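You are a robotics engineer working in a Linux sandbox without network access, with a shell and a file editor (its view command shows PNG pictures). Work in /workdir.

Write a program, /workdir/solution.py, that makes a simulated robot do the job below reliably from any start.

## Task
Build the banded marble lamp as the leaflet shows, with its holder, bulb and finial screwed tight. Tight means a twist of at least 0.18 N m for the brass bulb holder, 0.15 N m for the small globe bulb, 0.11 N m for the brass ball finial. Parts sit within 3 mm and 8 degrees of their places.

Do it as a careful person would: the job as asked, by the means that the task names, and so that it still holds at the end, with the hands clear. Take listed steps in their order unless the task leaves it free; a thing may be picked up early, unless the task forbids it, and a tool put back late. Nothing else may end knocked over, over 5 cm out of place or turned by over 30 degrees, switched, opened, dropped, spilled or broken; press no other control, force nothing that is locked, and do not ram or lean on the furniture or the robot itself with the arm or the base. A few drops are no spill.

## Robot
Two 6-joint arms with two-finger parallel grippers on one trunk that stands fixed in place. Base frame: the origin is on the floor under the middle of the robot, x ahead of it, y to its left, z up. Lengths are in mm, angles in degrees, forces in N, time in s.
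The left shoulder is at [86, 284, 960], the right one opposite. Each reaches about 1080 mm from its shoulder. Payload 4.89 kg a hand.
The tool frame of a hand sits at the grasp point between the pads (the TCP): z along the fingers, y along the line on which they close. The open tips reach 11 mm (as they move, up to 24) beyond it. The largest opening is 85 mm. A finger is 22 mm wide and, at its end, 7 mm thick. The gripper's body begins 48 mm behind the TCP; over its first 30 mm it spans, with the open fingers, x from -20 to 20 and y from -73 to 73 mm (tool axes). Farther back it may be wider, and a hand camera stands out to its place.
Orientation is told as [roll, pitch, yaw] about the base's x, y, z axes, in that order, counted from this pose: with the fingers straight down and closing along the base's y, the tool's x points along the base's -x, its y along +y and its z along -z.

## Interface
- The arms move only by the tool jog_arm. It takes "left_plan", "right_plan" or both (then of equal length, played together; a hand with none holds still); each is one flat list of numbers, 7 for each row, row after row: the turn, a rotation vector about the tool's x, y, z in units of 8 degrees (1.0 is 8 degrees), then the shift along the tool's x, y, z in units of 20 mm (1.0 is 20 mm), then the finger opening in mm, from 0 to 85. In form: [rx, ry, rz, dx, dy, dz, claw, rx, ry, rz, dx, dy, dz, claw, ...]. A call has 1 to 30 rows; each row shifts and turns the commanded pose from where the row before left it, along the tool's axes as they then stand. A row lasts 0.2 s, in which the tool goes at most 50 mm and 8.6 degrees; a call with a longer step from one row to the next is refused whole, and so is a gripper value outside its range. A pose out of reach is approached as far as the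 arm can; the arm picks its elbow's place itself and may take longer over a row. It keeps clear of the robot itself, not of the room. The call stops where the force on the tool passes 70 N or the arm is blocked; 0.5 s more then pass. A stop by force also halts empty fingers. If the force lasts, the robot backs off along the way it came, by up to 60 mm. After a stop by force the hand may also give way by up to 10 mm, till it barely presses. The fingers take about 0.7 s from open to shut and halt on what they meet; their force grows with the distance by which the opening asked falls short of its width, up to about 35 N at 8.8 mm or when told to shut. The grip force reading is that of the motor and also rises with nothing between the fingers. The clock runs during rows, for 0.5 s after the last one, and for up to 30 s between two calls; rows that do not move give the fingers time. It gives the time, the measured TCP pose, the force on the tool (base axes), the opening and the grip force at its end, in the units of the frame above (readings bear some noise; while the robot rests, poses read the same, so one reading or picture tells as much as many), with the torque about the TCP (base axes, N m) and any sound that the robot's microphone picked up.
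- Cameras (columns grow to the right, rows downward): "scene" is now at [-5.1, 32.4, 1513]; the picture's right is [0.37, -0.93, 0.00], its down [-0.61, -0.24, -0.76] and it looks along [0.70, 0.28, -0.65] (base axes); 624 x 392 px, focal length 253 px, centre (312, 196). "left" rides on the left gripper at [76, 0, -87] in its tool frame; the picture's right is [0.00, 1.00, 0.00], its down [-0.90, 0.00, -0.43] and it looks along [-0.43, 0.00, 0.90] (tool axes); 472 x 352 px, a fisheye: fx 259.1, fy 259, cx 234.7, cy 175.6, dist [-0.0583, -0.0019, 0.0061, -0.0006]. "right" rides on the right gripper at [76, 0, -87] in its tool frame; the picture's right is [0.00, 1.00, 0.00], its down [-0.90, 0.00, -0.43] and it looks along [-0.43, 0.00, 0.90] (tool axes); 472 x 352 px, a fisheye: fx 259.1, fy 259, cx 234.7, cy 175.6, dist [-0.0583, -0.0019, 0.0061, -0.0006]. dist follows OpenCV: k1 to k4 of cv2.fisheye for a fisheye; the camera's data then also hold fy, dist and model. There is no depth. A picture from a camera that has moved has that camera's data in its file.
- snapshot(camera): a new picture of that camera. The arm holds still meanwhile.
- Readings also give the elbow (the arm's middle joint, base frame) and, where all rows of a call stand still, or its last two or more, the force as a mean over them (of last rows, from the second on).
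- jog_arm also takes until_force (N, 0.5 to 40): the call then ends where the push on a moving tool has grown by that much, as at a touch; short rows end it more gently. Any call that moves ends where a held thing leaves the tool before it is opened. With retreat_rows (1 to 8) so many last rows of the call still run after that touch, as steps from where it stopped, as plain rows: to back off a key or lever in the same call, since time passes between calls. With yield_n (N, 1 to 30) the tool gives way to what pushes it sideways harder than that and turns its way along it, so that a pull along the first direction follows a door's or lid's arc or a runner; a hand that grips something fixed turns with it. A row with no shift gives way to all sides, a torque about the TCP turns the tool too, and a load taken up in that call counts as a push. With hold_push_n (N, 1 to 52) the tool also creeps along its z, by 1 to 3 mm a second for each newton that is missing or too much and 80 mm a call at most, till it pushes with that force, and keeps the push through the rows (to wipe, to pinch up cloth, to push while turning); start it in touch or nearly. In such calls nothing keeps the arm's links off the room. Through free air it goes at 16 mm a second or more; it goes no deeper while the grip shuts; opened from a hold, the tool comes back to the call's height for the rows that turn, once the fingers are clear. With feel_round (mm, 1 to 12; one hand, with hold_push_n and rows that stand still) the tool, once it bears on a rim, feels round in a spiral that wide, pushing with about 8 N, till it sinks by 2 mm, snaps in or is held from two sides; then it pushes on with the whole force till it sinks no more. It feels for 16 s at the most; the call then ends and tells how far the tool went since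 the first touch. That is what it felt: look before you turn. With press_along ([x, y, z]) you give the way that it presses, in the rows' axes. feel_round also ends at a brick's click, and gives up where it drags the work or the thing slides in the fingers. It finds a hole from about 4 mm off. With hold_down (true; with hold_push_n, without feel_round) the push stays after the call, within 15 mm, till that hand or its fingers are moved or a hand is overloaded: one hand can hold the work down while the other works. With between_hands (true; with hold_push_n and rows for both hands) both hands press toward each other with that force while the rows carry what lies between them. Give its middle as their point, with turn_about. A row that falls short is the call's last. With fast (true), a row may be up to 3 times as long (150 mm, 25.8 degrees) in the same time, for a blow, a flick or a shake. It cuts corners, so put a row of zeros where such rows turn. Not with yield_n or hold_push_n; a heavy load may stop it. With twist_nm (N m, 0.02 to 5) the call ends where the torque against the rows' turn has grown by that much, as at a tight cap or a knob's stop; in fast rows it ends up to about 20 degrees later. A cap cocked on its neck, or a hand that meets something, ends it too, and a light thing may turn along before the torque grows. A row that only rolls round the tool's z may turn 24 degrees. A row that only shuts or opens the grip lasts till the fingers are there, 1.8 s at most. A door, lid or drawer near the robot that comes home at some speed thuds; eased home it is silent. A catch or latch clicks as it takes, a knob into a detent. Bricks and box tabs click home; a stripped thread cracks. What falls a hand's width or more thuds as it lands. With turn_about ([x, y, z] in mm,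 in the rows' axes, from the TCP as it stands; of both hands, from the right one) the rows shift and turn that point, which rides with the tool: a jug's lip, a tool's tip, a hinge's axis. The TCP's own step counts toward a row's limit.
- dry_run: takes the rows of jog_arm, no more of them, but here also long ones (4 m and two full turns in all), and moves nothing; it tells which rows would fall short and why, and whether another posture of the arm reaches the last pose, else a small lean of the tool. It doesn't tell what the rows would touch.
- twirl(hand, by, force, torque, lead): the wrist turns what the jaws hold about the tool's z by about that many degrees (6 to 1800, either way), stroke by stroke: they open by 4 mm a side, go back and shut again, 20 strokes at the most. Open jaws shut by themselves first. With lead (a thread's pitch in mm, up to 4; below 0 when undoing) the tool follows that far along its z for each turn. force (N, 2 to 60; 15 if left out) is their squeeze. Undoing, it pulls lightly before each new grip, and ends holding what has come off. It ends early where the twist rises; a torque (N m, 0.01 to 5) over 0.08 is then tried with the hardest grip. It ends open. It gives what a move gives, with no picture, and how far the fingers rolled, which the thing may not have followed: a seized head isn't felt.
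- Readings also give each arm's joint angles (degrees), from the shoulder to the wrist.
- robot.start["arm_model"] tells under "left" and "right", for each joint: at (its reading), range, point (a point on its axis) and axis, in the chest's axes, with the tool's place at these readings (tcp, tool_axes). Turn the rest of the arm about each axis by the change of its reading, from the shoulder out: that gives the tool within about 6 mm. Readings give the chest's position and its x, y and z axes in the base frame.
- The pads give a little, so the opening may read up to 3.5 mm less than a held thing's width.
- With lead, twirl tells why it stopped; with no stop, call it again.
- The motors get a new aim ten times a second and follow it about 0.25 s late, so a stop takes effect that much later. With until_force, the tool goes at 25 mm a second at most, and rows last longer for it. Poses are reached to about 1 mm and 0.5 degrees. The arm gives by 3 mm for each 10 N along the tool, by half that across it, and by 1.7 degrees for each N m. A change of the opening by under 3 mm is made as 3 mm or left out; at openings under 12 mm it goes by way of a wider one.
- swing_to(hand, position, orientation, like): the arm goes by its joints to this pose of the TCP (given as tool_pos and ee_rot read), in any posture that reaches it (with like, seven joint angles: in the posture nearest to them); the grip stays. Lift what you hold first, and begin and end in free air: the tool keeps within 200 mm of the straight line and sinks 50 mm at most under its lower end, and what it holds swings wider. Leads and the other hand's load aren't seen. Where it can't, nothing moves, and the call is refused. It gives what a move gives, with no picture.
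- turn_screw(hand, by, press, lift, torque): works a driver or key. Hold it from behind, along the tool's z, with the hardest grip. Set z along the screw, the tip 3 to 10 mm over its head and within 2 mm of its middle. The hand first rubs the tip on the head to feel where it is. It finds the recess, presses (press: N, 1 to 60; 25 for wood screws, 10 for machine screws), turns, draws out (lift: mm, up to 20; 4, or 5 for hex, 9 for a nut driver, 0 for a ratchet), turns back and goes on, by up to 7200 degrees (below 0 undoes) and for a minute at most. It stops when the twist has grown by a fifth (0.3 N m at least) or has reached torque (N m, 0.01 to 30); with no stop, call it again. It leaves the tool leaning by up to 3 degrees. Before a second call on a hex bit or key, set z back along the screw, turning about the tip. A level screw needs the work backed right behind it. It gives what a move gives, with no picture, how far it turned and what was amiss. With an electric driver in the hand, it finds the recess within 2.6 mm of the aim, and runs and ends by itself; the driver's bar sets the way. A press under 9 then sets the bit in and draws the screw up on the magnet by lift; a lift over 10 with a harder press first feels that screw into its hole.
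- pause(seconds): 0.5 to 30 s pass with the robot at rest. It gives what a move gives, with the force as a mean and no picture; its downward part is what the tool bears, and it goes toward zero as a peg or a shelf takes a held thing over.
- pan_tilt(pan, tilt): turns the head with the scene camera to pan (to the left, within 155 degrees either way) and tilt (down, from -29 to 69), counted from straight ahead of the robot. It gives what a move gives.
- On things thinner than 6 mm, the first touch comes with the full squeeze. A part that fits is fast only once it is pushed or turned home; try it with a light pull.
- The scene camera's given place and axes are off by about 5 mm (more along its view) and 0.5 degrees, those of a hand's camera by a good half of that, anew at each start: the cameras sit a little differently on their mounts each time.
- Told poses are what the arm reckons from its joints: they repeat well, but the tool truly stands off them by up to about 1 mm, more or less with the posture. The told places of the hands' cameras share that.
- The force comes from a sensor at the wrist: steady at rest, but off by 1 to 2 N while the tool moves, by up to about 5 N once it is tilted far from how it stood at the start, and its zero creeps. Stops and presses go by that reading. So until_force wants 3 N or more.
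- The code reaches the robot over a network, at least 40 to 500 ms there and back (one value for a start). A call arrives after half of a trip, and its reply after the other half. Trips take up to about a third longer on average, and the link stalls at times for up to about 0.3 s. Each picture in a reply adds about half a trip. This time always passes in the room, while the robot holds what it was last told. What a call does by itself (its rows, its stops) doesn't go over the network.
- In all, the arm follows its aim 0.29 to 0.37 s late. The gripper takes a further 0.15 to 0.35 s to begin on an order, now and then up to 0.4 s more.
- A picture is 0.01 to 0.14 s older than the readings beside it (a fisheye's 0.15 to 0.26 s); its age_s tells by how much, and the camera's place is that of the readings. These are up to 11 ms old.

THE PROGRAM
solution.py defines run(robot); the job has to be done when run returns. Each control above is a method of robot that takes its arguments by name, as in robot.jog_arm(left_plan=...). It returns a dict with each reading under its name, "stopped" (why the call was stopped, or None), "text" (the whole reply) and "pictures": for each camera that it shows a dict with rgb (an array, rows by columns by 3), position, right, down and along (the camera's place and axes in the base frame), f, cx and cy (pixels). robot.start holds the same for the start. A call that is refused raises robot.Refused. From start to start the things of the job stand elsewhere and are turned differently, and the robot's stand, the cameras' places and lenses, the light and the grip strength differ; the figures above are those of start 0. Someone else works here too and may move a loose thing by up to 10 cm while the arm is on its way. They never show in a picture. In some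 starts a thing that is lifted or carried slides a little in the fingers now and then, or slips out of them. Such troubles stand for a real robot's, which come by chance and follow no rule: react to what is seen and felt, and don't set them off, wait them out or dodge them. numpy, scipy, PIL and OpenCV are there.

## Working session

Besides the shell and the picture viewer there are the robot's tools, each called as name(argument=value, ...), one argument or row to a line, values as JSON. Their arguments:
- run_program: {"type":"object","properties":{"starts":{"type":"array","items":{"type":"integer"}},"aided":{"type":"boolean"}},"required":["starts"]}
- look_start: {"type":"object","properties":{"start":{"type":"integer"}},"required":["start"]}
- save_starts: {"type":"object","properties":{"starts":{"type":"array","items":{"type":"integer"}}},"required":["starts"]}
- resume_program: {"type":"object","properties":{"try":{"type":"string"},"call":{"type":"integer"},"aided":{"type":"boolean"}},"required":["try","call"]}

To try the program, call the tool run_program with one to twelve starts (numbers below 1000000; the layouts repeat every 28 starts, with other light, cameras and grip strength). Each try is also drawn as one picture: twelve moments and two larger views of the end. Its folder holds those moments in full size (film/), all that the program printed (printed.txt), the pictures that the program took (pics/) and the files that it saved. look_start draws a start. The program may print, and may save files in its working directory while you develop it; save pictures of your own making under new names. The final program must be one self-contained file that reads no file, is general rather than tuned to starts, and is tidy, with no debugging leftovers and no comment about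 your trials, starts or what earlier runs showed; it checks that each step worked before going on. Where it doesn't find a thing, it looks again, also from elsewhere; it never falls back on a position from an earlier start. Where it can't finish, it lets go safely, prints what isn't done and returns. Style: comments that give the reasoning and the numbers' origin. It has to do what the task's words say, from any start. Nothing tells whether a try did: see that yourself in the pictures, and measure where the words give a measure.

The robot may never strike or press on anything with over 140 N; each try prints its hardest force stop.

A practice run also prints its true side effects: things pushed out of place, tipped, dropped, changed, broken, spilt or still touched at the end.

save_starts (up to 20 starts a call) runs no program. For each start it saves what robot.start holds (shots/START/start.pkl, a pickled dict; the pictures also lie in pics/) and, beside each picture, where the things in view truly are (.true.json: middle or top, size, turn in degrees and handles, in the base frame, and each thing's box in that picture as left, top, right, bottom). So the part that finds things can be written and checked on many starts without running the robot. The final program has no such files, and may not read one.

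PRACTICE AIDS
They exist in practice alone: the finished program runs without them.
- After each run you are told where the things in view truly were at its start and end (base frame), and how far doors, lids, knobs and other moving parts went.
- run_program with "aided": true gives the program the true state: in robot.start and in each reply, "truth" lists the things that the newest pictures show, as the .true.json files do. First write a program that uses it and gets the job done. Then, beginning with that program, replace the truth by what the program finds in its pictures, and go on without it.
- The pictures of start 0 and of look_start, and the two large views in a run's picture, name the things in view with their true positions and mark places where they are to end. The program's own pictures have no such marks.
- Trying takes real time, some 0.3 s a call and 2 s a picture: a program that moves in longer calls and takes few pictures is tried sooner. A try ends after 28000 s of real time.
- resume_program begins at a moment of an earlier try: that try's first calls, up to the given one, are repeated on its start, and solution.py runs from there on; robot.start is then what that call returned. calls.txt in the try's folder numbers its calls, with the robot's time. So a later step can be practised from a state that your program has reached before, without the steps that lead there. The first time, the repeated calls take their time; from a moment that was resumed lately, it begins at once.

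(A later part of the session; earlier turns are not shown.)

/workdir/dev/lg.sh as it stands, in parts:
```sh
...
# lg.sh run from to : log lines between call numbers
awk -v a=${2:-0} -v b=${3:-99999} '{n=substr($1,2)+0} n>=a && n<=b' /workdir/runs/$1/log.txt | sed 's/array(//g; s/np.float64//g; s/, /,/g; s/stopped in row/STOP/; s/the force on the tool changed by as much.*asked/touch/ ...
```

run_program(
  starts=[98,99,100,101,102,103,104,105,106,107,108,109],
)

```text
start 98: the program ran to its end; ended at 1220 s after 351 calls; force stops 0; side effects: none; picture: runs/032_start98/film.png
truly, at the start (base frame, mm): marble lamp foot middle [956.0, 81.0, 821.0], turned -45.0 degrees; short marble block middle [828.0, 305.0, 756.0], turned -120.0 degrees; brass band middle [672.0, 606.0, 761.0], turned -82.0 degrees; thin marble block middle [714.0, 217.0, 746.0], turned -30.0 degrees; brass band middle [683.0, 532.0, 761.0], turned -82.0 degrees; thin marble block middle [839.0, 638.0, 746.0], turned 14.0 degrees; brass band middle [694.0, 458.0, 761.0], turned -82.0 degrees; tall marble block middle [850.0, 436.0, 762.0], turned -80.0 degrees; harp saddle middle [700.0, 294.0, 752.0], turned -11.0 degrees; brass lamp harp middle [678.0, -183.0, 817.0], turned -90.0 degrees; small lampshade middle [870.0, -202.0, 794.0], turned 148.0 degrees; brass bulb holder middle [794.0, 99.0, 755.0], turned -103.0 degrees; small globe bulb middle [625.0, -239.0, 759.0], turned -122.0 degrees; brass ball finial middle [813.0, 176.0, 752.0], turned 130.0 degrees; oak parts stand middle [677.0, -138.0, 755.0], turned -90.0 degrees; oak peg board middle [690.0, 482.0, 751.0], turned -82.0 degrees
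truly, at the end (base frame, mm): marble lamp foot middle [694.0, 60.0, 821.0], turned -90.0 degrees; short marble block middle [694.0, 60.0, 782.0], turned 180.0 degrees; brass band middle [694.0, 59.0, 801.0], turned 89.0 degrees; thin marble block middle [694.0, 60.0, 810.0], turned 89.0 degrees; brass band middle [694.0, 60.0, 819.0], turned 88.0 degrees; thin marble block middle [694.0, 60.0, 828.0], turned 179.0 degrees; brass band middle [694.0, 60.0, 837.0], turned 89.0 degrees; tall marble block middle [694.0, 60.0, 862.0], turned -91.0 degrees; harp saddle middle [694.0, 60.0, 896.0], turned -91.0 degrees; brass lamp harp middle [693.0, 60.0, 955.0], turned -91.0 degrees; small lampshade middle [693.0, 60.0, 959.0], turned -154.0 degrees; brass bulb holder middle [694.0, 60.0, 910.0], turned -78.0 degrees; small globe bulb middle [694.0, 60.0, 944.0], turned 132.0 degrees; brass ball finial middle [693.0, 60.0, 1028.0], turned 101.0 degrees; oak peg board middle [690.0, 482.0, 751.0], turned -82.0 degrees
the lamp is built, and holder, bulb and finial are tight
lamp 14 1220s cpu 73

start 99: the program ran to its end; ended at 1444 s after 414 calls; force stops 0; side effects: none; picture: runs/032_start99/film.png
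truly, at the start (base frame, mm): marble lamp foot middle [952.0, 119.0, 821.0], turned -73.0 degrees; short marble block middle [768.0, 374.0, 756.0], turned 10.0 degrees; brass band middle [685.0, 552.0, 761.0], turned -90.0 degrees; thin marble block middle [848.0, 301.0, 746.0], turned -81.0 degrees; brass band middle [685.0, 477.0, 761.0], turned -90.0 degrees; thin marble block middle [941.0, 283.0, 746.0], turned -33.0 degrees; brass band middle [685.0, 402.0, 761.0], turned -90.0 degrees; tall marble block middle [828.0, 550.0, 762.0], turned -52.0 degrees; harp saddle middle [787.0, 667.0, 752.0], turned -157.0 degrees; brass lamp harp middle [683.0, -161.0, 817.0], turned -90.0 degrees; small lampshade middle [824.0, -103.0, 794.0], turned -170.0 degrees; brass bulb holder middle [843.0, 192.0, 755.0], turned 163.0 degrees; small globe bulb middle [642.0, 153.0, 759.0], turned -90.0 degrees; brass ball finial middle [613.0, -161.0, 752.0], turned 128.0 degrees; oak peg board middle [685.0, 427.0, 751.0], turned -90.0 degrees; oak parts stand middle [682.0, -116.0, 755.0], turned -90.0 degrees
truly, at the end (base frame, mm): marble lamp foot middle [693.0, 60.0, 821.0], turned -90.0 degrees; short marble block middle [693.0, 60.0, 782.0], turned 0.0 degrees; brass band middle [693.0, 60.0, 819.0], turned 89.0 degrees; thin marble block middle [693.0, 60.0, 828.0], turned -91.0 degrees; brass band middle [693.0, 60.0, 801.0], turned 90.0 degrees; thin marble block middle [693.0, 60.0, 810.0], turned -91.0 degrees; brass band middle [693.0, 60.0, 837.0], turned -1.0 degrees; tall marble block middle [693.0, 60.0, 862.0], turned 89.0 degrees; harp saddle middle [692.0, 60.0, 896.0], turned 0.0 degrees; brass lamp harp middle [693.0, 60.0, 955.0], turned 0.0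 degrees; small lampshade middle [693.0, 60.0, 960.0], turned 119.0 degrees; brass bulb holder middle [693.0, 60.0, 910.0], turned -50.0 degrees; small globe bulb middle [693.0, 60.0, 944.0], turned 36.0 degrees; brass ball finial middle [693.0, 61.0, 1029.0], turned 45.0 degrees; oak peg board middle [685.0, 427.0, 751.0], turned -90.0 degrees
the shade has slipped out; looking again
the lamp is built, and holder, bulb and finial are tight
lamp 14 1443s cpu 98

start 100: the program ran to its end; ended at 2131 s after 662 calls; force stops 0; side effects: none; picture: runs/032_start100/film.png
truly, at the start (base frame, mm): marble lamp foot middle [706.0, 72.0, 821.0], turned 90.0 degrees; short marble block middle [847.0, 402.0, 756.0], turned 9.0 degrees; brass band middle [726.0, 599.0, 761.0], turned -87.0 degrees; thin marble block middle [785.0, 238.0, 746.0], turned -144.0 degrees; brass band middle [729.0, 524.0, 761.0], turned -87.0 degrees; thin marble block middle [932.0, 309.0, 746.0], turned 47.0 degrees; brass band middle [733.0, 449.0, 761.0], turned -87.0 degrees; tall marble block middle [868.0, 149.0, 762.0], turned 70.0 degrees; harp saddle middle [697.0, 327.0, 757.0], turned -87.0 degrees; brass lamp harp middle [705.0, -212.0, 817.0], turned -97.0 degrees; small lampshade middle [934.0, -171.0, 794.0], turned 167.0 degrees; brass bulb holder middle [799.0, -237.0, 755.0], turned -179.0 degrees; small globe bulb middle [820.0, 58.0, 759.0], turned 156.0 degrees; brass ball finial middle [912.0, 25.0, 752.0], turned 159.0 degrees; oak parts stand middle [710.0, -167.0, 755.0], turned -97.0 degrees; oak peg board middle [732.0, 474.0, 751.0], turned -87.0 degrees
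truly, at the end (base frame, mm): marble lamp foot middle [727.0, 15.0, 821.0], turned 91.0 degrees; short marble block middle [727.0, 15.0, 782.0], turned 180.0 degrees; brass band middle [727.0, 15.0, 801.0], turned 91.0 degrees; thin marble block middle [727.0, 15.0, 810.0], turned 180.0 degrees; brass band middle [727.0, 15.0, 819.0], turned 90.0 degrees; thin marble block middle [727.0, 15.0, 828.0], turned 0.0 degrees; brass band middle [727.0, 15.0, 837.0], turned 90.0 degrees; tall marble block middle [727.0, 16.0, 862.0], turned 90.0 degrees; harp saddle middle [727.0, 16.0, 895.0], turned 179.0 degrees; brass lamp harp middle [805.0, -121.0, 748.0], turned -55.0 degrees; small lampshade middle [841.0, -300.0, 794.0], turned -53.0 degrees; brass bulb holder middle [727.0, 15.0, 909.0], turned 85.0 degrees; small globe bulb middle [727.0, 15.0, 944.0], turned 81.0 degrees; brass ball finial middle [710.0, 210.0, 760.0], turned 25.0 degrees; oak peg board middle [732.0, 474.0, 751.0], turned -87.0 degrees
no harp is to be seen; looking again
no grip on the harp is free; looking again
the harp had to be pushed into the open; looking again
the harp had to be pushed into the open; looking again
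the harp had to be pushed into the open; looking again
the harp had to be pushed into the open; looking again
the harp had to be pushed into the open; looking again
the harp had to be pushed into the open; looking again
not fitted: harp, shade, finial
lamp 11 2131s cpu 243

start 101: the program ran to its end; ended at 1516 s after 479 calls; force stops 0; side effects: none; picture: runs/032_start101/film.png
truly, at the start (base frame, mm): marble lamp foot middle [869.0, 80.0, 821.0], turned -88.0 degrees; short marble block middle [871.0, 346.0, 756.0], turned 127.0 degrees; brass band middle [734.0, 597.0, 761.0], turned -89.0 degrees; thin marble block middle [901.0, 244.0, 746.0], turned -95.0 degrees; brass band middle [736.0, 522.0, 761.0], turned -89.0 degrees; thin marble block middle [852.0, 576.0, 746.0], turned 87.0 degrees; brass band middle [738.0, 447.0, 761.0], turned -89.0 degrees; tall marble block middle [697.0, 230.0, 762.0], turned -16.0 degrees; harp saddle middle [675.0, 94.0, 752.0], turned -131.0 degrees; brass lamp harp middle [662.0, -212.0, 817.0], turned -95.0 degrees; small lampshade middle [958.0, -95.0, 794.0], turned -17.0 degrees; brass bulb holder middle [757.0, 46.0, 755.0], turned -151.0 degrees; small globe bulb middle [794.0, -278.0, 759.0], turned 65.0 degrees; brass ball finial middle [766.0, 188.0, 752.0], turned 66.0 degrees; oak parts stand middle [665.0, -167.0, 755.0], turned -95.0 degrees; oak peg board middle [737.0, 472.0, 751.0], turned -89.0 degrees
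truly, at the end (base frame, mm): marble lamp foot middle [742.0, 48.0, 821.0], turned -90.0 degrees; short marble block middle [743.0, 48.0, 782.0], turned 90.0 degrees; brass band middle [742.0, 48.0, 819.0], turned -1.0 degrees; thin marble block middle [742.0, 48.0, 828.0], turned -91.0 degrees; brass band middle [743.0, 48.0, 801.0], turned 90.0 degrees; thin marble block middle [742.0, 48.0, 810.0], turned -91.0 degrees; brass band middle [742.0, 48.0, 837.0], turned 89.0 degrees; tall marble block middle [742.0, 48.0, 862.0], turned 179.0 degrees; harp saddle middle [742.0, 48.0, 896.0], turned 179.0 degrees; brass lamp harp middle [742.0, 47.0, 955.0], turned 179.0 degrees; small lampshade middle [742.0, 46.0, 960.0], turned -2.0 degrees; brass bulb holder middle [742.0, 48.0, 910.0], turned 55.0 degrees; small globe bulb middle [742.0, 48.0, 944.0], turned -16.0 degrees; brass ball finial middle [742.0, 45.0, 1029.0], turned 56.0 degrees; oak peg board middle [737.0, 472.0, 751.0], turned -89.0 degrees
the harp met nothing; looking again
the lamp is built, and holder, bulb and finial are tight
lamp 14 1516s cpu 92

start 102: the program ran to its end; ended at 1707 s after 520 calls; force stops 0; side effects: none; picture: runs/032_start102/film.png
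truly, at the start (base frame, mm): marble lamp foot middle [890.0, 104.0, 821.0], turned -24.0 degrees; short marble block middle [724.0, 39.0, 756.0], turned -45.0 degrees; brass band middle [712.0, 530.0, 761.0], turned -83.0 degrees; thin marble block middle [880.0, 361.0, 746.0], turned 22.0 degrees; brass band middle [722.0, 456.0, 761.0], turned -83.0 degrees; thin marble block middle [874.0, 542.0, 746.0], turned -52.0 degrees; brass band middle [732.0, 381.0, 761.0], turned -83.0 degrees; tall marble block middle [888.0, 280.0, 762.0], turned 88.0 degrees; harp saddle middle [862.0, 529.0, 764.0], turned 118.0 degrees; brass lamp harp middle [810.0, -272.0, 817.0], turned -81.0 degrees; small lampshade middle [995.0, -73.0, 794.0], turned -100.0 degrees; brass bulb holder middle [921.0, 222.0, 755.0], turned 1.0 degrees; small globe bulb middle [834.0, -61.0, 758.0], turned 118.0 degrees; brass ball finial middle [750.0, 131.0, 752.0], turned 118.0 degrees; oak peg board middle [729.0, 406.0, 751.0], turned -83.0 degrees; oak parts stand middle [802.0, -228.0, 755.0], turned -81.0 degrees
truly, at the end (base frame, mm): marble lamp foot middle [750.0, -27.0, 821.0], turned 1.0 degrees; short marble block middle [751.0, -28.0, 782.0], turned 91.0 degrees; brass band middle [750.0, -27.0, 837.0], turned 1.0 degrees; thin marble block middle [750.0, -27.0, 810.0], turned 1.0 degrees; brass band middle [750.0, -27.0, 819.0], turned 1.0 degrees; thin marble block middle [751.0, -27.0, 828.0], turned -89.0 degrees; brass band middle [750.0, -27.0, 801.0], turned 1.0 degrees; tall marble block middle [750.0, -27.0, 862.0], turned 91.0 degrees; harp saddle middle [751.0, -27.0, 896.0], turned -179.0 degrees; brass lamp harp middle [751.0, -28.0, 955.0], turned -179.0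 degrees; small lampshade middle [750.0, -27.0, 960.0], turned -59.0 degrees; brass bulb holder middle [750.0, -27.0, 910.0], turned 161.0 degrees; small globe bulb middle [750.0, -27.0, 944.0], turned 179.0 degrees; brass ball finial middle [751.0, -28.0, 1029.0], turned -71.0 degrees; oak peg board middle [729.0, 406.0, 751.0], turned -83.0 degrees
the tall block has been moved; looking again
the holder has slipped out; looking again
the lamp is built, and holder, bulb and finial are tight
lamp 14 1707s cpu 100

start 103: the program ran to its end; ended at 1359 s after 410 calls; force stops 0; side effects: none; picture: runs/032_start103/film.png
truly, at the start (base frame, mm): marble lamp foot middle [932.0, 32.0, 821.0], turned -132.0 degrees; short marble block middle [771.0, 223.0, 756.0], turned -141.0 degrees; brass band middle [707.0, 571.0, 761.0], turned -85.0 degrees; thin marble block middle [805.0, 417.0, 746.0], turned 16.0 degrees; brass band middle [714.0, 496.0, 761.0], turned -85.0 degrees; thin marble block middle [885.0, 367.0, 746.0], turned 98.0 degrees; brass band middle [720.0, 421.0, 761.0], turned -85.0 degrees; tall marble block middle [892.0, 609.0, 762.0], turned -25.0 degrees; harp saddle middle [695.0, 655.0, 757.0], turned 68.0 degrees; brass lamp harp middle [719.0, -256.0, 817.0], turned -85.0 degrees; small lampshade middle [920.0, -232.0, 794.0], turned -15.0 degrees; brass bulb holder middle [793.0, 100.0, 755.0], turned 117.0 degrees; small globe bulb middle [658.0, -48.0, 759.0], turned -177.0 degrees; brass ball finial middle [783.0, -9.0, 752.0], turned 120.0 degrees; oak parts stand middle [714.0, -211.0, 755.0], turned -85.0 degrees; oak peg board middle [718.0, 446.0, 751.0], turned -85.0 degrees
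truly, at the end (base frame, mm): marble lamp foot middle [753.0, -22.0, 821.0], turned -179.0 degrees; short marble block middle [753.0, -22.0, 782.0], turned -179.0 degrees; brass band middle [752.0, -22.0, 819.0], turned 1.0 degrees; thin marble block middle [753.0, -22.0, 810.0], turned -179.0 degrees; brass band middle [752.0, -23.0, 801.0], turned 1.0 degrees; thin marble block middle [753.0, -22.0, 828.0], turned 91.0 degrees; brass band middle [753.0, -22.0, 837.0], turned 91.0 degrees; tall marble block middle [753.0, -22.0, 862.0], turned -89.0 degrees; harp saddle middle [753.0, -22.0, 895.0], turned -178.0 degrees; brass lamp harp middle [753.0, -21.0, 954.0], turned -178.0 degrees; small lampshade middle [752.0, -21.0, 959.0], turned 62.0 degrees; brass bulb holder middle [753.0, -22.0, 909.0], turned 23.0 degrees; small globe bulb middle [753.0, -22.0, 944.0], turned 13.0 degrees; brass ball finial middle [753.0, -20.0, 1028.0], turned 55.0 degrees; oak peg board middle [718.0, 446.0, 751.0], turned -85.0 degrees
the holder has slipped out; looking again
the lamp is built, and holder, bulb and finial are tight
lamp 14 1359s cpu 76

start 104: the program ran to its end; ended at 2065 s after 693 calls; force stops 0; side effects: none; picture: runs/032_start104/film.png
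truly, at the start (base frame, mm): marble lamp foot middle [867.0, 172.0, 821.0], turned 175.0 degrees; short marble block middle [719.0, 269.0, 756.0], turned -134.0 degrees; brass band middle [767.0, 645.0, 761.0], turned -98.0 degrees; thin marble block middle [886.0, 688.0, 746.0], turned 79.0 degrees; brass band middle [756.0, 571.0, 761.0], turned -98.0 degrees; thin marble block middle [855.0, 280.0, 746.0], turned 169.0 degrees; brass band middle [746.0, 497.0, 761.0], turned -98.0 degrees; tall marble block middle [854.0, 607.0, 762.0], turned 84.0 degrees; harp saddle middle [889.0, 495.0, 752.0], turned -139.0 degrees; brass lamp harp middle [725.0, -156.0, 817.0], turned -104.0 degrees; small lampshade middle [1016.0, -108.0, 794.0], turned -152.0 degrees; brass bulb holder middle [926.0, 290.0, 755.0], turned -97.0 degrees; small globe bulb middle [734.0, 63.0, 759.0], turned 164.0 degrees; brass ball finial middle [868.0, 66.0, 752.0], turned -171.0 degrees; oak parts stand middle [734.0, -112.0, 755.0], turned -104.0 degrees; oak peg board middle [750.0, 522.0, 751.0], turned -98.0 degrees
truly, at the end (base frame, mm): marble lamp foot middle [790.0, 108.0, 821.0], turned 180.0 degrees; short marble block middle [790.0, 108.0, 782.0], turned 0.0 degrees; brass band middle [790.0, 108.0, 819.0], turned 179.0 degrees; thin marble block middle [790.0, 107.0, 810.0], turned -90.0 degrees; brass band middle [790.0, 107.0, 801.0], turned 180.0 degrees; thin marble block middle [790.0, 108.0, 828.0], turned 180.0 degrees; brass band middle [789.0, 108.0, 837.0], turned -1.0 degrees; tall marble block middle [790.0, 107.0, 862.0], turned -1.0 degrees; harp saddle middle [790.0, 108.0, 896.0], turned 180.0 degrees; brass lamp harp middle [871.0, 461.0, 748.0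], turned -22.0 degrees; small lampshade middle [1016.0, -108.0, 794.0], turned -152.0 degrees; brass bulb holder middle [790.0, 108.0, 910.0], turned -153.0 degrees; small globe bulb middle [790.0, 108.0, 944.0], turned 45.0 degrees; brass ball finial middle [792.0, 310.0, 760.0], turned -138.0 degrees; oak peg board middle [750.0, 522.0, 751.0], turned -98.0 degrees
the harp is not seen where it was; looking again
no grip on the harp is free; looking again
no grip on the harp is free; looking again
no grip on the harp is free; looking again
no grip on the harp is free; looking again
no grip on the harp is free; looking again
the fingers met something at the harp; looking again
no grip on the harp is free; looking again
not fitted: harp, shade, finial
lamp 11 2065s cpu 214

start 105: the program ran to its end; ended at 2062 s after 726 calls; force stops 0; side effects: none; picture: runs/032_start105/film.png
truly, at the start (base frame, mm): marble lamp foot middle [784.0, 250.0, 821.0], turned 88.0 degrees; short marble block middle [848.0, 361.0, 756.0], turned 169.0 degrees; brass band middle [671.0, 588.0, 761.0], turned -89.0 degrees; thin marble block middle [719.0, 725.0, 746.0], turned 154.0 degrees; brass band middle [672.0, 513.0, 761.0], turned -89.0 degrees; thin marble block middle [847.0, 469.0, 746.0], turned -4.0 degrees; brass band middle [673.0, 438.0, 761.0], turned -89.0 degrees; tall marble block middle [662.0, 114.0, 762.0], turned 160.0 degrees; harp saddle middle [763.0, 565.0, 752.0], turned 42.0 degrees; brass lamp harp middle [656.0, -128.0, 817.0], turned -93.0 degrees; small lampshade middle [863.0, -112.0, 794.0], turned -151.0 degrees; brass bulb holder middle [788.0, 158.0, 755.0], turned -9.0 degrees; small globe bulb middle [880.0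, 100.0, 759.0], turned -168.0 degrees; brass ball finial middle [921.0, 228.0, 752.0], turned -45.0 degrees; oak parts stand middle [658.0, -83.0, 755.0], turned -93.0 degrees; oak peg board middle [673.0, 463.0, 751.0], turned -89.0 degrees
truly, at the end (base frame, mm): marble lamp foot middle [842.0, 251.0, 821.0], turned 89.0 degrees; short marble block middle [842.0, 251.0, 782.0], turned 179.0 degrees; brass band middle [842.0, 251.0, 837.0], turned 88.0 degrees; thin marble block middle [843.0, 252.0, 828.0], turned -92.0 degrees; brass band middle [843.0, 251.0, 801.0], turned -2.0 degrees; thin marble block middle [842.0, 251.0, 810.0], turned 178.0 degrees; brass band middle [842.0, 252.0, 819.0], turned 178.0 degrees; tall marble block middle [842.0, 251.0, 862.0], turned -91.0 degrees; harp saddle middle [842.0, 251.0, 896.0], turned 179.0 degrees; brass lamp harp middle [893.0, 332.0, 755.0], turned -43.0 degrees; small lampshade middle [863.0, -112.0, 794.0], turned -151.0 degrees; brass bulb holder middle [842.0, 251.0, 910.0], turned 45.0 degrees; small globe bulb middle [842.0, 251.0, 944.0], turned 109.0 degrees; brass ball finial middle [921.0, 228.0, 752.0], turned -45.0 degrees; oak peg board middle [673.0, 463.0, 751.0], turned -89.0 degrees
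the foot has been moved; looking again
the bulb is not seen where it was; looking again
the short block has slipped out; looking again
the band has slipped out; looking again
no harp is to be seen; looking again
no grip on the harp is free; looking again
no grip on the harp is free; looking again
no grip on the harp is free; looking again
no grip on the harp is free; looking again
no grip on the harp is free; looking again
no grip on the harp is free; looking again
no grip on the harp is free; looking again
not fitted: harp, shade, finial
lamp 11 2062s cpu 295

start 106: the program ran to its end; ended at 1156 s after 349 calls; force stops 0; side effects: none; picture: runs/032_start106/film.png
truly, at the start (base frame, mm): marble lamp foot middle [877.0, 135.0, 821.0], turned 6.0 degrees; short marble block middle [927.0, 6.0, 756.0], turned -122.0 degrees; brass band middle [668.0, 540.0, 761.0], turned -88.0 degrees; thin marble block middle [762.0, 502.0, 746.0], turned -135.0 degrees; brass band middle [671.0, 465.0, 761.0], turned -88.0 degrees; thin marble block middle [946.0, 532.0, 746.0], turned 43.0 degrees; brass band middle [674.0, 390.0, 761.0], turned -88.0 degrees; tall marble block middle [716.0, 665.0, 762.0], turned -49.0 degrees; harp saddle middle [820.0, 394.0, 752.0], turned -33.0 degrees; brass lamp harp middle [660.0, -256.0, 817.0], turned -99.0 degrees; small lampshade middle [924.0, -243.0, 794.0], turned 150.0 degrees; brass bulb holder middle [843.0, 260.0, 755.0], turned 152.0 degrees; small globe bulb middle [648.0, 139.0, 759.0], turned 148.0 degrees; brass ball finial middle [751.0, 250.0, 752.0], turned 62.0 degrees; oak parts stand middle [666.0, -211.0, 755.0], turned -99.0 degrees; oak peg board middle [673.0, 415.0, 751.0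], turned -88.0 degrees
truly, at the end (base frame, mm): marble lamp foot middle [730.0, 13.0, 821.0], turned 0.0 degrees; short marble block middle [730.0, 13.0, 782.0], turned -90.0 degrees; brass band middle [730.0, 13.0, 819.0], turned 0.0 degrees; thin marble block middle [730.0, 13.0, 828.0], turned -1.0 degrees; brass band middle [730.0, 13.0, 801.0], turned 0.0 degrees; thin marble block middle [730.0, 13.0, 810.0], turned 0.0 degrees; brass band middle [731.0, 13.0, 837.0], turned 90.0 degrees; tall marble block middle [731.0, 13.0, 862.0], turned 90.0 degrees; harp saddle middle [730.0, 13.0, 896.0], turned 1.0 degrees; brass lamp harp middle [730.0, 13.0, 955.0], turned -179.0 degrees; small lampshade middle [730.0, 13.0, 960.0], turned 180.0 degrees; brass bulb holder middle [730.0, 13.0, 910.0], turned 43.0 degrees; small globe bulb middle [730.0, 13.0, 944.0], turned 52.0 degrees; brass ball finial middle [730.0, 12.0, 1029.0], turned -109.0 degrees; oak peg board middle [673.0, 415.0, 751.0], turned -88.0 degrees
the lamp is built, and holder, bulb and finial are tight
lamp 14 1156s cpu 61

start 107: the program ran to its end; ended at 1410 s after 393 calls; force stops 0; side effects: none; picture: runs/032_start107/film.png
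truly, at the start (base frame, mm): marble lamp foot middle [878.0, 119.0, 821.0], turned -4.0 degrees; short marble block middle [992.0, 283.0, 756.0], turned 167.0 degrees; brass band middle [702.0, 583.0, 761.0], turned -89.0 degrees; thin marble block middle [884.0, 231.0, 746.0], turned 134.0 degrees; brass band middle [703.0, 508.0, 761.0], turned -89.0 degrees; thin marble block middle [882.0, 469.0, 746.0], turned -48.0 degrees; brass band middle [704.0, 433.0, 761.0], turned -89.0 degrees; tall marble block middle [883.0, 314.0, 762.0], turned 17.0 degrees; harp saddle middle [662.0, 260.0, 752.0], turned -70.0 degrees; brass lamp harp middle [755.0, -107.0, 817.0], turned -117.0 degrees; small lampshade middle [1019.0, -68.0, 794.0], turned 34.0 degrees; brass bulb holder middle [749.0, 191.0, 755.0], turned 167.0 degrees; small globe bulb middle [744.0, 113.0, 759.0], turned 166.0 degrees; oak peg board middle [704.0, 458.0, 751.0], turned -89.0 degrees; oak parts stand middle [775.0, -67.0, 755.0], turned -117.0 degrees
truly, at the end (base frame, mm): marble lamp foot middle [785.0, 170.0, 821.0], turned -1.0 degrees; short marble block middle [785.0, 169.0, 782.0], turned -2.0 degrees; brass band middle [785.0, 170.0, 801.0], turned 89.0 degrees; thin marble block middle [785.0, 170.0, 828.0], turned -1.0 degrees; brass band middle [785.0, 170.0, 819.0], turned -1.0 degrees; thin marble block middle [785.0, 170.0, 810.0], turned -91.0 degrees; brass band middle [785.0, 170.0, 837.0], turned 89.0 degrees; tall marble block middle [785.0, 170.0, 862.0], turned -2.0 degrees; harp saddle middle [785.0, 170.0, 896.0], turned 179.0 degrees; brass lamp harp middle [785.0, 170.0, 955.0], turned -1.0 degrees; small lampshade middle [785.0, 169.0, 960.0], turned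 60.0 degrees; brass bulb holder middle [785.0, 170.0, 910.0], turned -144.0 degrees; small globe bulb middle [785.0, 170.0, 944.0], turned -101.0 degrees; brass ball finial middle [785.0, 170.0, 1029.0], turned 11.0 degrees; oak peg board middle [704.0, 458.0, 751.0], turned -89.0 degrees
the lamp is built, and holder, bulb and finial are tight
lamp 14 1410s cpu 74

start 108: the program ran to its end; ended at 1431 s after 427 calls; force stops 0; side effects: none; picture: runs/032_start108/film.png
truly, at the start (base frame, mm): marble lamp foot middle [933.0, 248.0, 821.0], turned 13.0 degrees; short marble block middle [750.0, 212.0, 756.0], turned -103.0 degrees; brass band middle [789.0, 616.0, 761.0], turned -91.0 degrees; thin marble block middle [863.0, 369.0, 746.0], turned -21.0 degrees; brass band middle [788.0, 541.0, 761.0], turned -91.0 degrees; thin marble block middle [884.0, 580.0, 746.0], turned -147.0 degrees; brass band middle [787.0, 466.0, 761.0], turned -91.0 degrees; tall marble block middle [916.0, 450.0, 762.0], turned -142.0 degrees; harp saddle middle [910.0, 706.0, 752.0], turned -16.0 degrees; brass lamp harp middle [744.0, -50.0, 817.0], turned -93.0 degrees; small lampshade middle [884.0, -57.0, 794.0], turned -178.0 degrees; brass bulb holder middle [773.0, 286.0, 755.0], turned -147.0 degrees; small globe bulb middle [853.0, 193.0, 758.0], turned 100.0 degrees; brass ball finial middle [1013.0, 107.0, 752.0], turned 153.0 degrees; oak peg board middle [787.0, 491.0, 751.0], turned -91.0 degrees; oak parts stand middle [745.0, -5.0, 755.0], turned -93.0 degrees
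truly, at the end (base frame, mm): marble lamp foot middle [826.0, 205.0, 821.0], turned 0.0 degrees; short marble block middle [826.0, 205.0, 782.0], turned 0.0 degrees; brass band middle [827.0, 204.0, 837.0], turned 89.0 degrees; thin marble block middle [827.0, 205.0, 810.0], turned -1.0 degrees; brass band middle [827.0, 204.0, 801.0], turned 90.0 degrees; thin marble block middle [827.0, 205.0, 828.0], turned 179.0 degrees; brass band middle [826.0, 205.0, 819.0], turned 89.0 degrees; tall marble block middle [826.0, 204.0, 862.0], turned 179.0 degrees; harp saddle middle [826.0, 204.0, 896.0], turned -91.0 degrees; brass lamp harp middle [828.0, 204.0, 955.0], turned -91.0 degrees; small lampshade middle [828.0, 204.0, 960.0], turned -151.0 degrees; brass bulb holder middle [826.0, 205.0, 910.0], turned -158.0 degrees; small globe bulb middle [826.0, 205.0, 944.0], turned -15.0 degrees; brass ball finial middle [830.0, 204.0, 1029.0], turned 26.0 degrees
the lamp is built, and holder, bulb and finial are tight
lamp 14 1431s cpu 79

start 109: the program ran to its end; ended at 1880 s after 582 calls; force stops 0; side effects: none; picture: runs/032_start109/film.png
truly, at the start (base frame, mm): marble lamp foot middle [809.0, 141.0, 821.0], turned 93.0 degrees; short marble block middle [815.0, 265.0, 756.0], turned 168.0 degrees; brass band middle [668.0, 592.0, 761.0], turned -90.0 degrees; thin marble block middle [842.0, 753.0, 746.0], turned 174.0 degrees; brass band middle [667.0, 517.0, 761.0], turned -90.0 degrees; thin marble block middle [841.0, 472.0, 746.0], turned -54.0 degrees; brass band middle [667.0, 442.0, 761.0], turned -90.0 degrees; tall marble block middle [762.0, 667.0, 762.0], turned -98.0 degrees; harp saddle middle [673.0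, 284.0, 758.0], turned -16.0 degrees; brass lamp harp middle [655.0, -124.0, 817.0], turned -90.0 degrees; small lampshade middle [951.0, -103.0, 794.0], turned 136.0 degrees; brass bulb holder middle [851.0, 369.0, 755.0], turned -122.0 degrees; small globe bulb middle [675.0, 25.0, 764.0], turned 35.0 degrees; brass ball finial middle [791.0, -298.0, 752.0], turned -15.0 degrees; oak peg board middle [667.0, 467.0, 751.0], turned -90.0 degrees; oak parts stand middle [654.0, -79.0, 755.0], turned -90.0 degrees
truly, at the end (base frame, mm): marble lamp foot middle [809.0, 141.0, 821.0], turned 93.0 degrees; short marble block middle [808.0, 141.0, 782.0], turned -178.0 degrees; brass band middle [809.0, 141.0, 837.0], turned 2.0 degrees; thin marble block middle [808.0, 141.0, 810.0], turned 3.0 degrees; brass band middle [809.0, 141.0, 801.0], turned 93.0 degrees; thin marble block middle [808.0, 142.0, 828.0], turned -88.0 degrees; brass band middle [809.0, 142.0, 819.0], turned 2.0 degrees; tall marble block middle [809.0, 142.0, 862.0], turned 92.0 degrees; harp saddle middle [809.0, 141.0, 896.0], turned -177.0 degrees; brass lamp harp middle [781.0, -69.0, 748.0], turned -44.0 degrees; small lampshade middle [951.0, -103.0, 794.0], turned 136.0 degrees; brass bulb holder middle [809.0, 141.0, 910.0], turned 43.0 degrees; small globe bulb middle [809.0, 141.0, 944.0], turned 108.0 degrees; brass ball finial middle [649.0, -230.0, 760.0], turned -142.0 degrees; oak peg board middle [667.0, 467.0, 751.0], turned -90.0 degrees
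no harp is to be seen; looking again
no grip on the harp is free; looking again
no grip on the harp is free; looking again
no grip on the harp is free; looking again
no grip on the harp is free; looking again
no grip on the harp is free; looking again
no grip on the harp is free; looking again
no grip on the harp is free; looking again
not fitted: harp, shade, finial
lamp 11 1879s cpu 238
```

```bash
cd /workdir; for s in 98 99 101 102 103 106 107 108; do echo == $s; sed -n '/PLUMB /,/PLUMBED/p' runs/032_start$s/log.txt | grep -v "look$" | sed 's/, /,/g' | cut -c1-140 | grep -v "until_force\|jog_a . [0-9][0-9]* *\[.*w 3[0-9]" ; done
```

```text
== 98
[343 1199s] PLUMB [-0.3 -0.2]
[347 1209s]     jog_a r 3  [693.8,59.2,1049.5] [0.0,-0.5,87.6] F [-0.2,1.4,1.1] T [-0.14,-0.07,-0.01] w 26.9  
[348 1211s]     jog_a r 3  [693.8,59.3,1048.8] [-0.1,0.0,87.6] F [-0.4,0.6,1.1] T [-0.09,-0.1,0.0] w 41.2  
[349 1213s]     jog_a r 6  [694.6,58.7,1103.9] [0.2,0.0,88.1] F [-0.3,0.4,0.0] T [-0.07,-0.07,-0.02] w 41.2  
[350 1213s]   confirm foot 14 moved [ 0.5 -0.1  0. ] [ 0. -0. -0.] sup 0.73  
[350 1213s] PLUMBED [-0.8 -0.5]
== 99
[406 1421s] PLUMB [-0.3 -2.5]
[410 1432s]     jog_a r 3  [692.9,60.4,1048.9] [0.3,0.0,-0.5] F [0.1,0.9,0.7] T [-0.1,0.04,0.0] w 25.6  
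[413 1436s]   confirm foot 14 moved [ 0.7 -0.1 -0. ] [-0.   0.  -1.8] sup 0.6  
[413 1436s] PLUMBED [-0.3 -1.2]
== 101
[457 1469s] PLUMB [ 0.6 -0.7]
[461 1479s]     jog_a l 3  [741.2,47.6,1048.9] [-0.1,-0.2,-2.3] F [0.0,0.2,1.0] T [-0.01,-0.03,0.0] w 26.9  
[462 1481s]     jog_a l 3  [741.2,47.6,1048.9] [-0.1,-0.2,-2.3] F [-0.2,0.0,0.6] T [0.0,-0.05,-0.01] w 41.2  
[463 1483s]     jog_a l 6  [741.8,46.9,1103.8] [0.2,0.3,-2.3] F [0.0,-0.3,-0.3] T [0.03,-0.02,-0.02] w 41.2  
[464 1483s]   confirm foot 14 moved [ 0.7  0.2 -0. ] [0.  0.  0.8] sup 0.73  
[465 1486s]     jog_a l 5  [742.9,47.3,1103.9] [-0.2,-0.3,-1.8] F [-0.6,-0.2,-0.2] T [0.03,-0.11,-0.01] w 41.2  
[468 1492s]     jog_a l 3  [741.8,47.6,1049.3] [0.0,0.0,-1.5] F [-0.2,-0.4,0.8] T [0.03,-0.06,0.01] w 26.9  
[469 1494s]     jog_a l 3  [741.8,47.6,1049.3] [0.0,0.0,-1.5] F [-0.1,0.0,0.6] T [-0.01,-0.02,0.01] w 41.2  
[470 1496s]     jog_a l 6  [742.6,47.2,1103.6] [0.0,0.0,-1.5] F [0.2,-0.6,0.1] T [0.06,0.01,-0.02] w 41.2  
[471 1496s]   confirm foot 14 moved [ 0.2 -0.3 -0. ] [0. 0. 0.] sup 0.72  
[472 1499s]     jog_a l 5  [742.7,47.3,1103.7] [0.0,0.0,-1.5] F [0.0,-0.3,-0.2] T [0.04,-0.01,-0.03] w 41.2  
[475 1505s]     jog_a l 3  [742.5,47.1,1048.9] [0.0,0.0,-1.5] F [-0.3,-0.3,1.0] T [0.04,-0.06,0.0] w 26.0  
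[478 1509s]   confirm foot 14 moved [-0.4  0.3  0. ] [0. 0. 0.] sup 0.73  
[478 1509s] PLUMBED [ 0.4 -2.5]
== 102
[512 1686s] PLUMB [ 0.  -0.2]
[516 1696s]     jog_a r 3  [749.5,-27.9,1048.9] [0.1,-0.2,1.1] F [0.2,-0.4,0.4] T [0.07,0.05,-0.01] w 26.0  
[517 1698s]     jog_a r 3  [749.5,-27.9,1048.9] [0.1,-0.2,1.1] F [0.2,-0.2,-0.5] T [0.05,0.06,0.0] w 40.3  
[518 1700s]     jog_a r 6  [750.4,-27.6,1103.5] [-0.4,0.1,1.6] F [0.1,-0.1,-0.4] T [0.04,0.03,-0.03] w 40.3  
[519 1700s]   confirm foot 14 moved [-0.9 -0.   0. ] [ 0.   0.  -0.8] sup 0.68  
[519 1700s] PLUMBED [ 0.1 -0.6]
== 103
[402 1340s] PLUMB [ 0.  -2.3]
[406 1349s]     jog_a r 3  [752.5,-21.1,1048.5] [0.0,-0.1,3.1] F [-0.2,0.0,1.2] T [-0.05,-0.07,-0.02] w 25.7  
[409 1352s]   confirm foot 14 moved [ 0.1  1.2 -0. ] [-0.  0. -0.] sup 0.52  
[409 1352s] PLUMBED [-0.3 -1.5]
== 106
[341 1137s] PLUMB [-0.3  0.7]
[345 1146s]     jog_a r 3  [729.5,12.7,1048.9] [0.0,-0.4,1.6] F [-0.2,-1.3,1.5] T [0.19,-0.05,0.01] w 25.6  
[348 1150s]   confirm foot 14 moved [-0.1 -0.1  0. ] [ 0.  -0.  -0.1] sup 0.69  
[348 1150s] PLUMBED [-0.4  0.3]
== 107
[385 1388s] PLUMB [-0.5 -0.5]
[389 1399s]     jog_a l 3  [784.8,170.4,1048.8] [0.0,-0.2,-1.0] F [0.2,0.2,1.3] T [-0.01,0.02,0.04] w 26.4  
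[390 1401s]     jog_a l 3  [784.8,170.8,1048.0] [0.0,-0.2,-1.0] F [-0.1,0.6,1.0] T [-0.09,-0.03,0.03] w 40.0  
[391 1403s]     jog_a l 6  [785.3,169.8,1104.3] [0.0,-0.2,-1.0] F [0.0,0.1,0.6] T [-0.02,0.0,0.03] w 40.0  
[392 1403s]   confirm foot 14 moved [ 0.5 -0.   0. ] [-0.  -0.  -0.1] sup 0.72  
[392 1403s] PLUMBED [-0.5 -0.1]
== 108
[405 1382s] PLUMB [-2.4  0.1]
[409 1394s]     jog_a l 3  [827.7,203.7,1049.4] [0.0,0.0,-90.4] F [0.8,-0.7,0.6] T [0.09,0.17,0.04] w 26.2  
[412 1398s]   confirm foot 14 moved [-0.6  0.3  0. ] [ 0.   0.  -0.1] sup 0.53  
[416 1408s]     jog_a l 3  [827.0,204.2,1049.1] [-0.1,0.0,-89.9] F [0.2,-0.4,1.1] T [0.07,0.07,0.03] w 26.2  
[419 1412s]   confirm foot 14 moved [-0.3  0.4  0. ] [ 0.  0. -0.] sup 0.54  
[423 1421s]     jog_a l 3  [826.9,204.9,1049.1] [0.0,0.0,-89.9] F [0.8,-0.2,0.8] T [0.05,0.12,0.03] w 26.2  
[426 1425s]   confirm foot 14 moved [-0.2 -0.4  0. ] [ 0.   0.  -0.3] sup 0.52  
[426 1425s] PLUMBED [-2.   0.1]
```

```bash
cd /workdir; for s in 100 101 104 105 108 109; do echo == $s; grep -A22 "INJECT harp" runs/032_start$s/log.txt | grep -v "look$" | sed 's/, /,/g;s/array(//g; s/stopped in row/STOP/; s/the force on the tool changed by .*/touch/' | cut -c1-170 | head -19; done
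```

```text
== 100
[324 1084s] INJECT harp aim [ 0.8 -0.6  0. ]
[324 1084s]   held moved [-5.7  5.1  0.3] [-0.1 -0.2 -0.1] sup 0.83 0.82 
[324 1084s]   confirm foot 11 moved [ 0.3  0.5 -0. ] [-0.   0.   0.2] sup 0.61  
[325 1087s]     jog_a r 2  [728.7,11.4,1050.7] [0.3,13.1,154.6] F [-1.5,-0.5,0.1] T [0.1,-0.16,0.02] w 21.6  
[326 1088s]     jog_a r 2  [729.2,11.2,1039.6] [-0.1,12.8,154.1] F [-1.1,-0.1,0.3] T [0.05,-0.1,0.02] w 21.6  
[327 1090s]     jog_a r 2  [729.2,11.2,1036.7] [-0.4,13.2,154.0] F [-1.2,-0.4,0.2] T [0.08,-0.12,0.02] w 21.6  
[328 1092s]     jog_a r 6 {'until_force': 5.0} [729.7,10.8,1014.3] [-0.5,13.4,154.0] F [-0.4,-1.0,1.8] T [0.08,-0.27,0.04] w 21.6 STOP 6 (right hand): touch
[329 1092s]   held moved [ -1.    0.3 -24.3] [0.4 0.2 0.8] sup 0.23 0.55 
[329 1092s]   astray False [ -0.4  -0.6 125.9]
[329 1092s]   reached 125.8 of 150
[330 1095s]     jog_a r 3  [729.6,10.8,1014.2] [-0.3,13.2,154.1] F [-1.2,-1.0,0.9] T [0.15,-0.09,0.04] w 35.6  
[331 1097s]     jog_a r 6  [718.0,16.1,1067.5] [-0.3,13.2,154.1] F [-1.4,-0.5,0.5] T [0.06,-0.15,0.02] w 35.6  
[332 1097s]   confirm foot 12 moved [-0.1 -0.1 -0. ] [0.  0.  0.2] sup 0.43  
[332 1097s]   ONLAMP harp 149.9 0.16 11 
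[332 1097s] CKPT 11  cpu 69
[332 1097s] TROUBLE no harp is to be seen
[332 1097s] CKPT 11  cpu 69
[333 1107s]     jog_a r 30  [541.9,-400.2,1094.0] [-2.6,0.4,30.0] F [-0.5,0.0,0.7] T [0.01,-0.05,0.0] w 35.6  
[334 1110s]     jog_a r 10  [499.8,-499.8,1101.1] [-0.1,-0.1,0.2] F [-0.4,-0.7,1.1] T [0.12,-0.02,0.01] w 35.6  
== 101
[328 1020s] INJECT harp aim [1.  0.2 0. ]
[328 1020s]   held moved [ 8.   1.2 -0.4] [ 0.1 -0.3  0.1] sup 0.87 0.87 
[328 1020s]   confirm foot 11 moved [-0.   0.2 -0. ] [ 0.  -0.   0.3] sup 0.67  
[329 1023s]     jog_a l 2  [732.4,46.0,1050.3] [0.1,12.5,-156.0] F [0.0,-0.2,-1.3] T [0.02,-0.04,-0.02] w 21.6  
[330 1024s]     jog_a l 2  [733.4,46.2,1039.8] [0.1,13.0,-155.4] F [-0.2,0.1,-0.7] T [-0.02,-0.04,-0.02] w 21.6  
[331 1025s]     jog_a l 2  [732.5,45.9,1036.7] [0.2,13.0,-155.9] F [0.1,-0.6,-0.4] T [0.06,-0.02,0.0] w 21.6  
[332 1027s]     jog_a l 6 {'until_force': 5.0} [732.6,45.8,1014.9] [0.2,13.1,-155.9] F [-0.8,-0.4,1.1] T [0.07,-0.09,0.02] w 21.6 STOP 6 (left hand): touch
[333 1027s]   held moved [-8.4 -1.1 -4. ] [ 0.6  6.7 -0.7] sup 0.36 0.59 
[333 1027s]   astray True [ 15.6   0.7 147.1]
[333 1027s] INJECT pass
[333 1027s]   reached 147.1 of 150
[334 1030s]     jog_a l 3  [732.6,45.8,1014.9] [0.2,13.1,-155.9] F [-0.3,-0.1,-0.3] T [0.01,-0.09,-0.01] w 36.1  
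[335 1032s]     jog_a l 6  [721.5,40.8,1068.2] [0.2,13.1,-155.9] F [0.2,-0.5,-0.8] T [0.05,0.0,-0.01] w 36.1  
[336 1032s]   confirm foot 12 moved [-0.2 -0.1 -0. ] [-0. -0.  0.] sup 0.55  
[336 1032s]   ONLAMP harp 149.9 0.36 11 
[336 1032s]   astray True [  7.3   3.1 150. ]
[336 1032s] CKPT 11  cpu 63
[336 1032s] PICK harp left lean 0 w 21 [735.4  45.3 954.9]
[337 1039s]     jog_a l 21  [735.5,45.3,1069.0] [-0.2,0.5,-24.5] F [0.1,0.0,0.5] T [-0.02,-0.01,-0.01] w 36.1  
== 104
[301 966s] INJECT harp aim [-0.9  0.3  0. ]
[301 966s]   held moved [-7.1  3.  -0.4] [ 0.3 -0.6 -0.3] sup 0.83 0.85 
[301 966s]   confirm foot 11 moved [ 0.2 -0.  -0. ] [-0.  0. -0.] sup 0.64  
[302 970s]     jog_a l 2  [794.6,104.1,1049.3] [0.3,12.1,-154.7] F [0.4,0.4,-0.2] T [-0.07,0.06,-0.02] w 21.6  
[303 971s]     jog_a l 2  [794.9,103.3,1038.7] [0.4,12.6,-155.1] F [0.2,0.5,-0.3] T [-0.08,0.03,-0.01] w 21.6  
[304 972s]     jog_a l 2  [794.6,104.6,1035.2] [0.9,12.4,-155.0] F [0.4,0.1,-0.5] T [-0.01,0.05,0.02] w 21.6  
[305 974s]     jog_a l 6 {'until_force': 5.0} [794.4,104.6,1014.2] [0.9,12.5,-155.0] F [0.5,0.1,0.5] T [-0.02,0.04,0.0] w 21.6 STOP 6 (left hand): touch
[306 974s]   held moved [4.2 0.7 0.5] [ 0.7 -4.8  0.5] sup 0.47 0.5 
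[306 974s]   astray True [ 10.    1.9 151.7]
[307 981s]     jog_a l 24 {'until_force': 12} [793.7,103.5,1128.9] [0.9,12.4,-155.0] F [-0.1,0.3,-0.5] T [-0.05,-0.03,-0.04] w 21.6  
[308 984s]     jog_a l 6  [794.7,103.3,1129.7] [-1.0,7.9,-155.5] F [0.4,0.5,-0.5] T [-0.09,0.06,-0.02] w 21.6  
[309 984s]   held moved [-1.   0.2  1.7] [-0.2  1.1 -0.2] sup 0.45 0.46 
[309 984s]   confirm foot 11 moved [-0.1  0.1 -0. ] [-0.   0.   0.1] sup 0.64  
[310 987s]     jog_a l 2  [795.6,104.0,1128.3] [-0.8,8.9,-155.0] F [0.1,0.3,-0.5] T [-0.06,0.02,-0.02] w 21.6  
[311 991s]     jog_a l 6 {'until_force': 5.0} [795.0,103.3,1046.6] [-0.3,8.8,-154.9] F [0.2,0.5,0.0] T [-0.08,0.03,-0.01] w 21.6  
[312 991s]   held moved [ 1.8  0.5 -2.6] [ 0.7 -3.5 -0.2] sup 0.41 0.51 
[312 991s]   confirm foot 11 moved [ 0.2 -0.  -0. ] [ 0. -0. -0.] sup 0.68  
[313 994s]     jog_a l 2  [796.2,103.2,1049.6] [-1.1,5.5,-154.6] F [0.1,0.6,-0.8] T [-0.09,0.01,-0.02] w 21.6  
[314 996s]     jog_a l 2  [797.0,104.3,1039.3] [-1.6,5.7,-154.7] F [0.0,0.4,0.1] T [-0.08,0.0,-0.02] w 21.6  
== 105
[447 1268s] INJECT harp aim [-0.9 -0.5  0. ]
[447 1268s]   held moved [-6.5 -4.1 -0.1] [-0.2 -0.7  0.1] sup 0.77 0.79 
[447 1268s]   confirm foot 11 moved [ 0.   0.1 -0. ] [-0. -0. -0.] sup 0.66  
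[448 1271s]     jog_a l 2  [846.2,254.5,1050.7] [-0.2,12.6,-155.8] F [-0.6,0.8,-0.7] T [-0.07,-0.05,-0.05] w 21.6  
[449 1272s]     jog_a l 2  [846.3,253.5,1039.8] [-0.2,12.6,-156.3] F [-1.2,-0.7,-0.4] T [0.14,-0.13,-0.01] w 21.6  
[450 1273s]     jog_a l 2  [846.8,253.5,1035.9] [-0.1,13.1,-156.3] F [-0.4,0.3,-0.2] T [-0.02,-0.01,-0.02] w 21.6  
[451 1275s]     jog_a l 6 {'until_force': 5.0} [847.4,253.7,1013.6] [-0.1,13.3,-156.3] F [-0.3,-0.1,0.9] T [0.04,-0.13,0.0] w 21.6 STOP 6 (left hand): touch
[452 1275s]   held moved [ 1.6  1.2 -8.7] [-0.6  1.  -1. ] sup 0.3 0.58 
[452 1275s]   astray False [ -2.   -0.8 140.9]
[452 1275s] INJECT pass
[452 1275s]   reached 140.8 of 150
[453 1277s]     jog_a l 3  [847.4,253.7,1013.7] [-0.1,13.2,-156.3] F [-0.9,-0.1,0.5] T [0.04,-0.07,-0.01] w 35.3  
[454 1279s]     jog_a l 6  [836.1,248.3,1067.1] [-0.1,13.2,-156.3] F [-0.4,1.0,-0.1] T [-0.1,-0.02,-0.05] w 35.3  
[455 1279s]   confirm foot 12 moved [-0.1  0.1 -0. ] [ 0. -0.  0.] sup 0.47  
[455 1279s]   ONLAMP harp 150.0 0.18 11 
[455 1279s] CKPT 11  cpu 111
[455 1279s] TROUBLE no harp is to be seen
[455 1279s] CKPT 11  cpu 111
[456 1289s]     jog_a l 30  [711.3,621.4,1042.6] [1.1,-0.2,-14.2] F [-1.4,0.4,-0.1] T [-0.03,-0.2,-0.03] w 35.3  
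== 108
[345 1090s] INJECT harp aim [1. 0. 0.]
[345 1090s]   held moved [-0.2 -8.1 -0.1] [-0.2  0.  -0. ] sup 0.8 0.8 
[345 1090s]   confirm foot 11 moved [-0.4  0.1 -0. ] [0.  0.  0.2] sup 0.75  
[346 1093s]     jog_a l 2  [825.3,215.3,1051.3] [0.3,11.4,114.7] F [0.6,-0.1,-0.9] T [0.02,0.12,0.01] w 21.7  
[347 1094s]     jog_a l 2  [825.6,215.3,1041.6] [0.3,11.4,114.7] F [0.2,0.1,-0.5] T [0.0,0.07,0.04] w 21.7  
[348 1096s]     jog_a l 2  [825.4,215.0,1037.3] [-0.3,11.5,114.1] F [0.7,0.1,0.1] T [0.02,0.14,0.02] w 21.7  
[349 1098s]     jog_a l 6 {'until_force': 5.0} [824.7,215.9,1014.0] [-0.1,11.8,114.1] F [0.0,1.0,0.8] T [0.01,0.23,-0.01] w 21.7 STOP 6 (left hand): touch
[350 1098s]   held moved [-0.9  6.5 -3.5] [5.5 0.3 1.5] sup 0.27 0.48 
[350 1098s]   astray True [ 13.1   1.7 145.5]
[351 1105s]     jog_a l 25 {'until_force': 12} [825.1,215.1,1136.8] [-0.1,11.9,114.1] F [0.5,0.3,-1.1] T [-0.03,0.11,-0.01] w 21.7  
[352 1107s]     jog_a l 5  [825.9,214.9,1135.0] [1.7,16.5,113.4] F [0.0,0.2,-0.7] T [-0.02,0.04,0.03] w 21.7  
[353 1107s]   held moved [ 0.2  0.8 -0.3] [ 1.  -0.3 -0.2] sup 0.5 0.51 
[353 1107s]   confirm foot 11 moved [-0.1  0.  -0. ] [ 0.   0.  -0.2] sup 0.68  
[354 1109s]     jog_a l 2  [826.3,215.3,1135.3] [2.8,17.8,113.8] F [0.5,0.9,-0.9] T [-0.11,0.12,0.01] w 21.7  
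[355 1114s]     jog_a l 6 {'until_force': 5.0} [825.9,214.6,1054.0] [2.7,17.3,113.7] F [0.4,0.3,-0.6] T [-0.02,0.1,0.04] w 21.7  
[356 1114s]   held moved [ 0.1 -0.6 -0.3] [-1.2 -0.3  0.2] sup 0.5 0.54 
[356 1114s]   confirm foot 11 moved [ 0.3 -0.2 -0. ] [0. 0. 0.] sup 0.76  
[357 1116s]     jog_a l 2  [826.8,214.9,1054.4] [2.7,16.8,114.2] F [0.3,0.3,-0.7] T [-0.03,0.09,0.03] w 21.7  
[358 1118s]     jog_a l 2  [826.5,214.4,1044.5] [2.5,16.0,114.1] F [0.2,0.3,0.3] T [0.01,0.07,0.04] w 21.7  
== 109
[276 912s] INJECT harp aim [0.6 0.8 0. ]
[276 912s]   held moved [ 4.8  6.  -0.4] [-0.5 -0.1  0.1] sup 0.81 0.82 
[276 912s]   confirm foot 11 moved [ 0.1 -0.4 -0. ] [-0. -0.  0.] sup 0.7  
[277 915s]     jog_a l 2  [800.9,132.3,1049.2] [-0.5,12.9,-152.4] F [-0.3,0.7,-0.5] T [-0.13,0.01,-0.03] w 21.6  
[278 916s]     jog_a l 2  [800.7,133.3,1039.3] [-0.5,12.9,-151.8] F [-0.4,0.8,-0.6] T [-0.13,-0.04,-0.04] w 21.6  
[279 918s]     jog_a l 2  [800.8,132.6,1035.2] [-0.3,13.4,-152.3] F [-0.8,0.8,-0.3] T [-0.14,-0.08,-0.04] w 21.6  
[280 920s]     jog_a l 6 {'until_force': 5.0} [800.6,132.5,1013.7] [-0.2,13.5,-152.3] F [-0.7,-0.1,1.0] T [-0.13,-0.19,-0.01] w 21.6 STOP 6 (left hand): touch
[281 920s]   held moved [-2.7 -1.5 -0.8] [-1.4  2.1  0.2] sup 0.4 0.49 
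[281 920s]   astray True [  4.2   3.2 150. ]
[281 920s] INJECT pass
[281 920s]   reached 149.9 of 150
[282 923s]     jog_a l 3  [800.5,132.5,1013.8] [-0.3,13.2,-152.3] F [-0.2,0.4,0.9] T [-0.11,0.0,-0.02] w 35.5  
[283 925s]     jog_a l 6  [789.6,126.3,1067.5] [-0.3,13.2,-152.3] F [-0.1,0.4,-0.7] T [-0.08,-0.01,-0.04] w 35.5  {'heard': 'thud'}
[284 925s]   confirm foot 12 moved [-0.2  0.  -0. ] [-0.  0.  0.] sup 0.49  
[284 925s]   ONLAMP harp 149.8 0.19 11 
[284 925s] CKPT 11  cpu 59
[284 925s] TROUBLE no harp is to be seen
[284 925s] CKPT 11  cpu 59
[285 936s]     jog_a l 30  [712.9,581.6,1044.0] [2.1,0.0,-22.5] F [-1.0,0.9,-0.4] T [-0.1,-0.17,-0.02] w 35.5  
```

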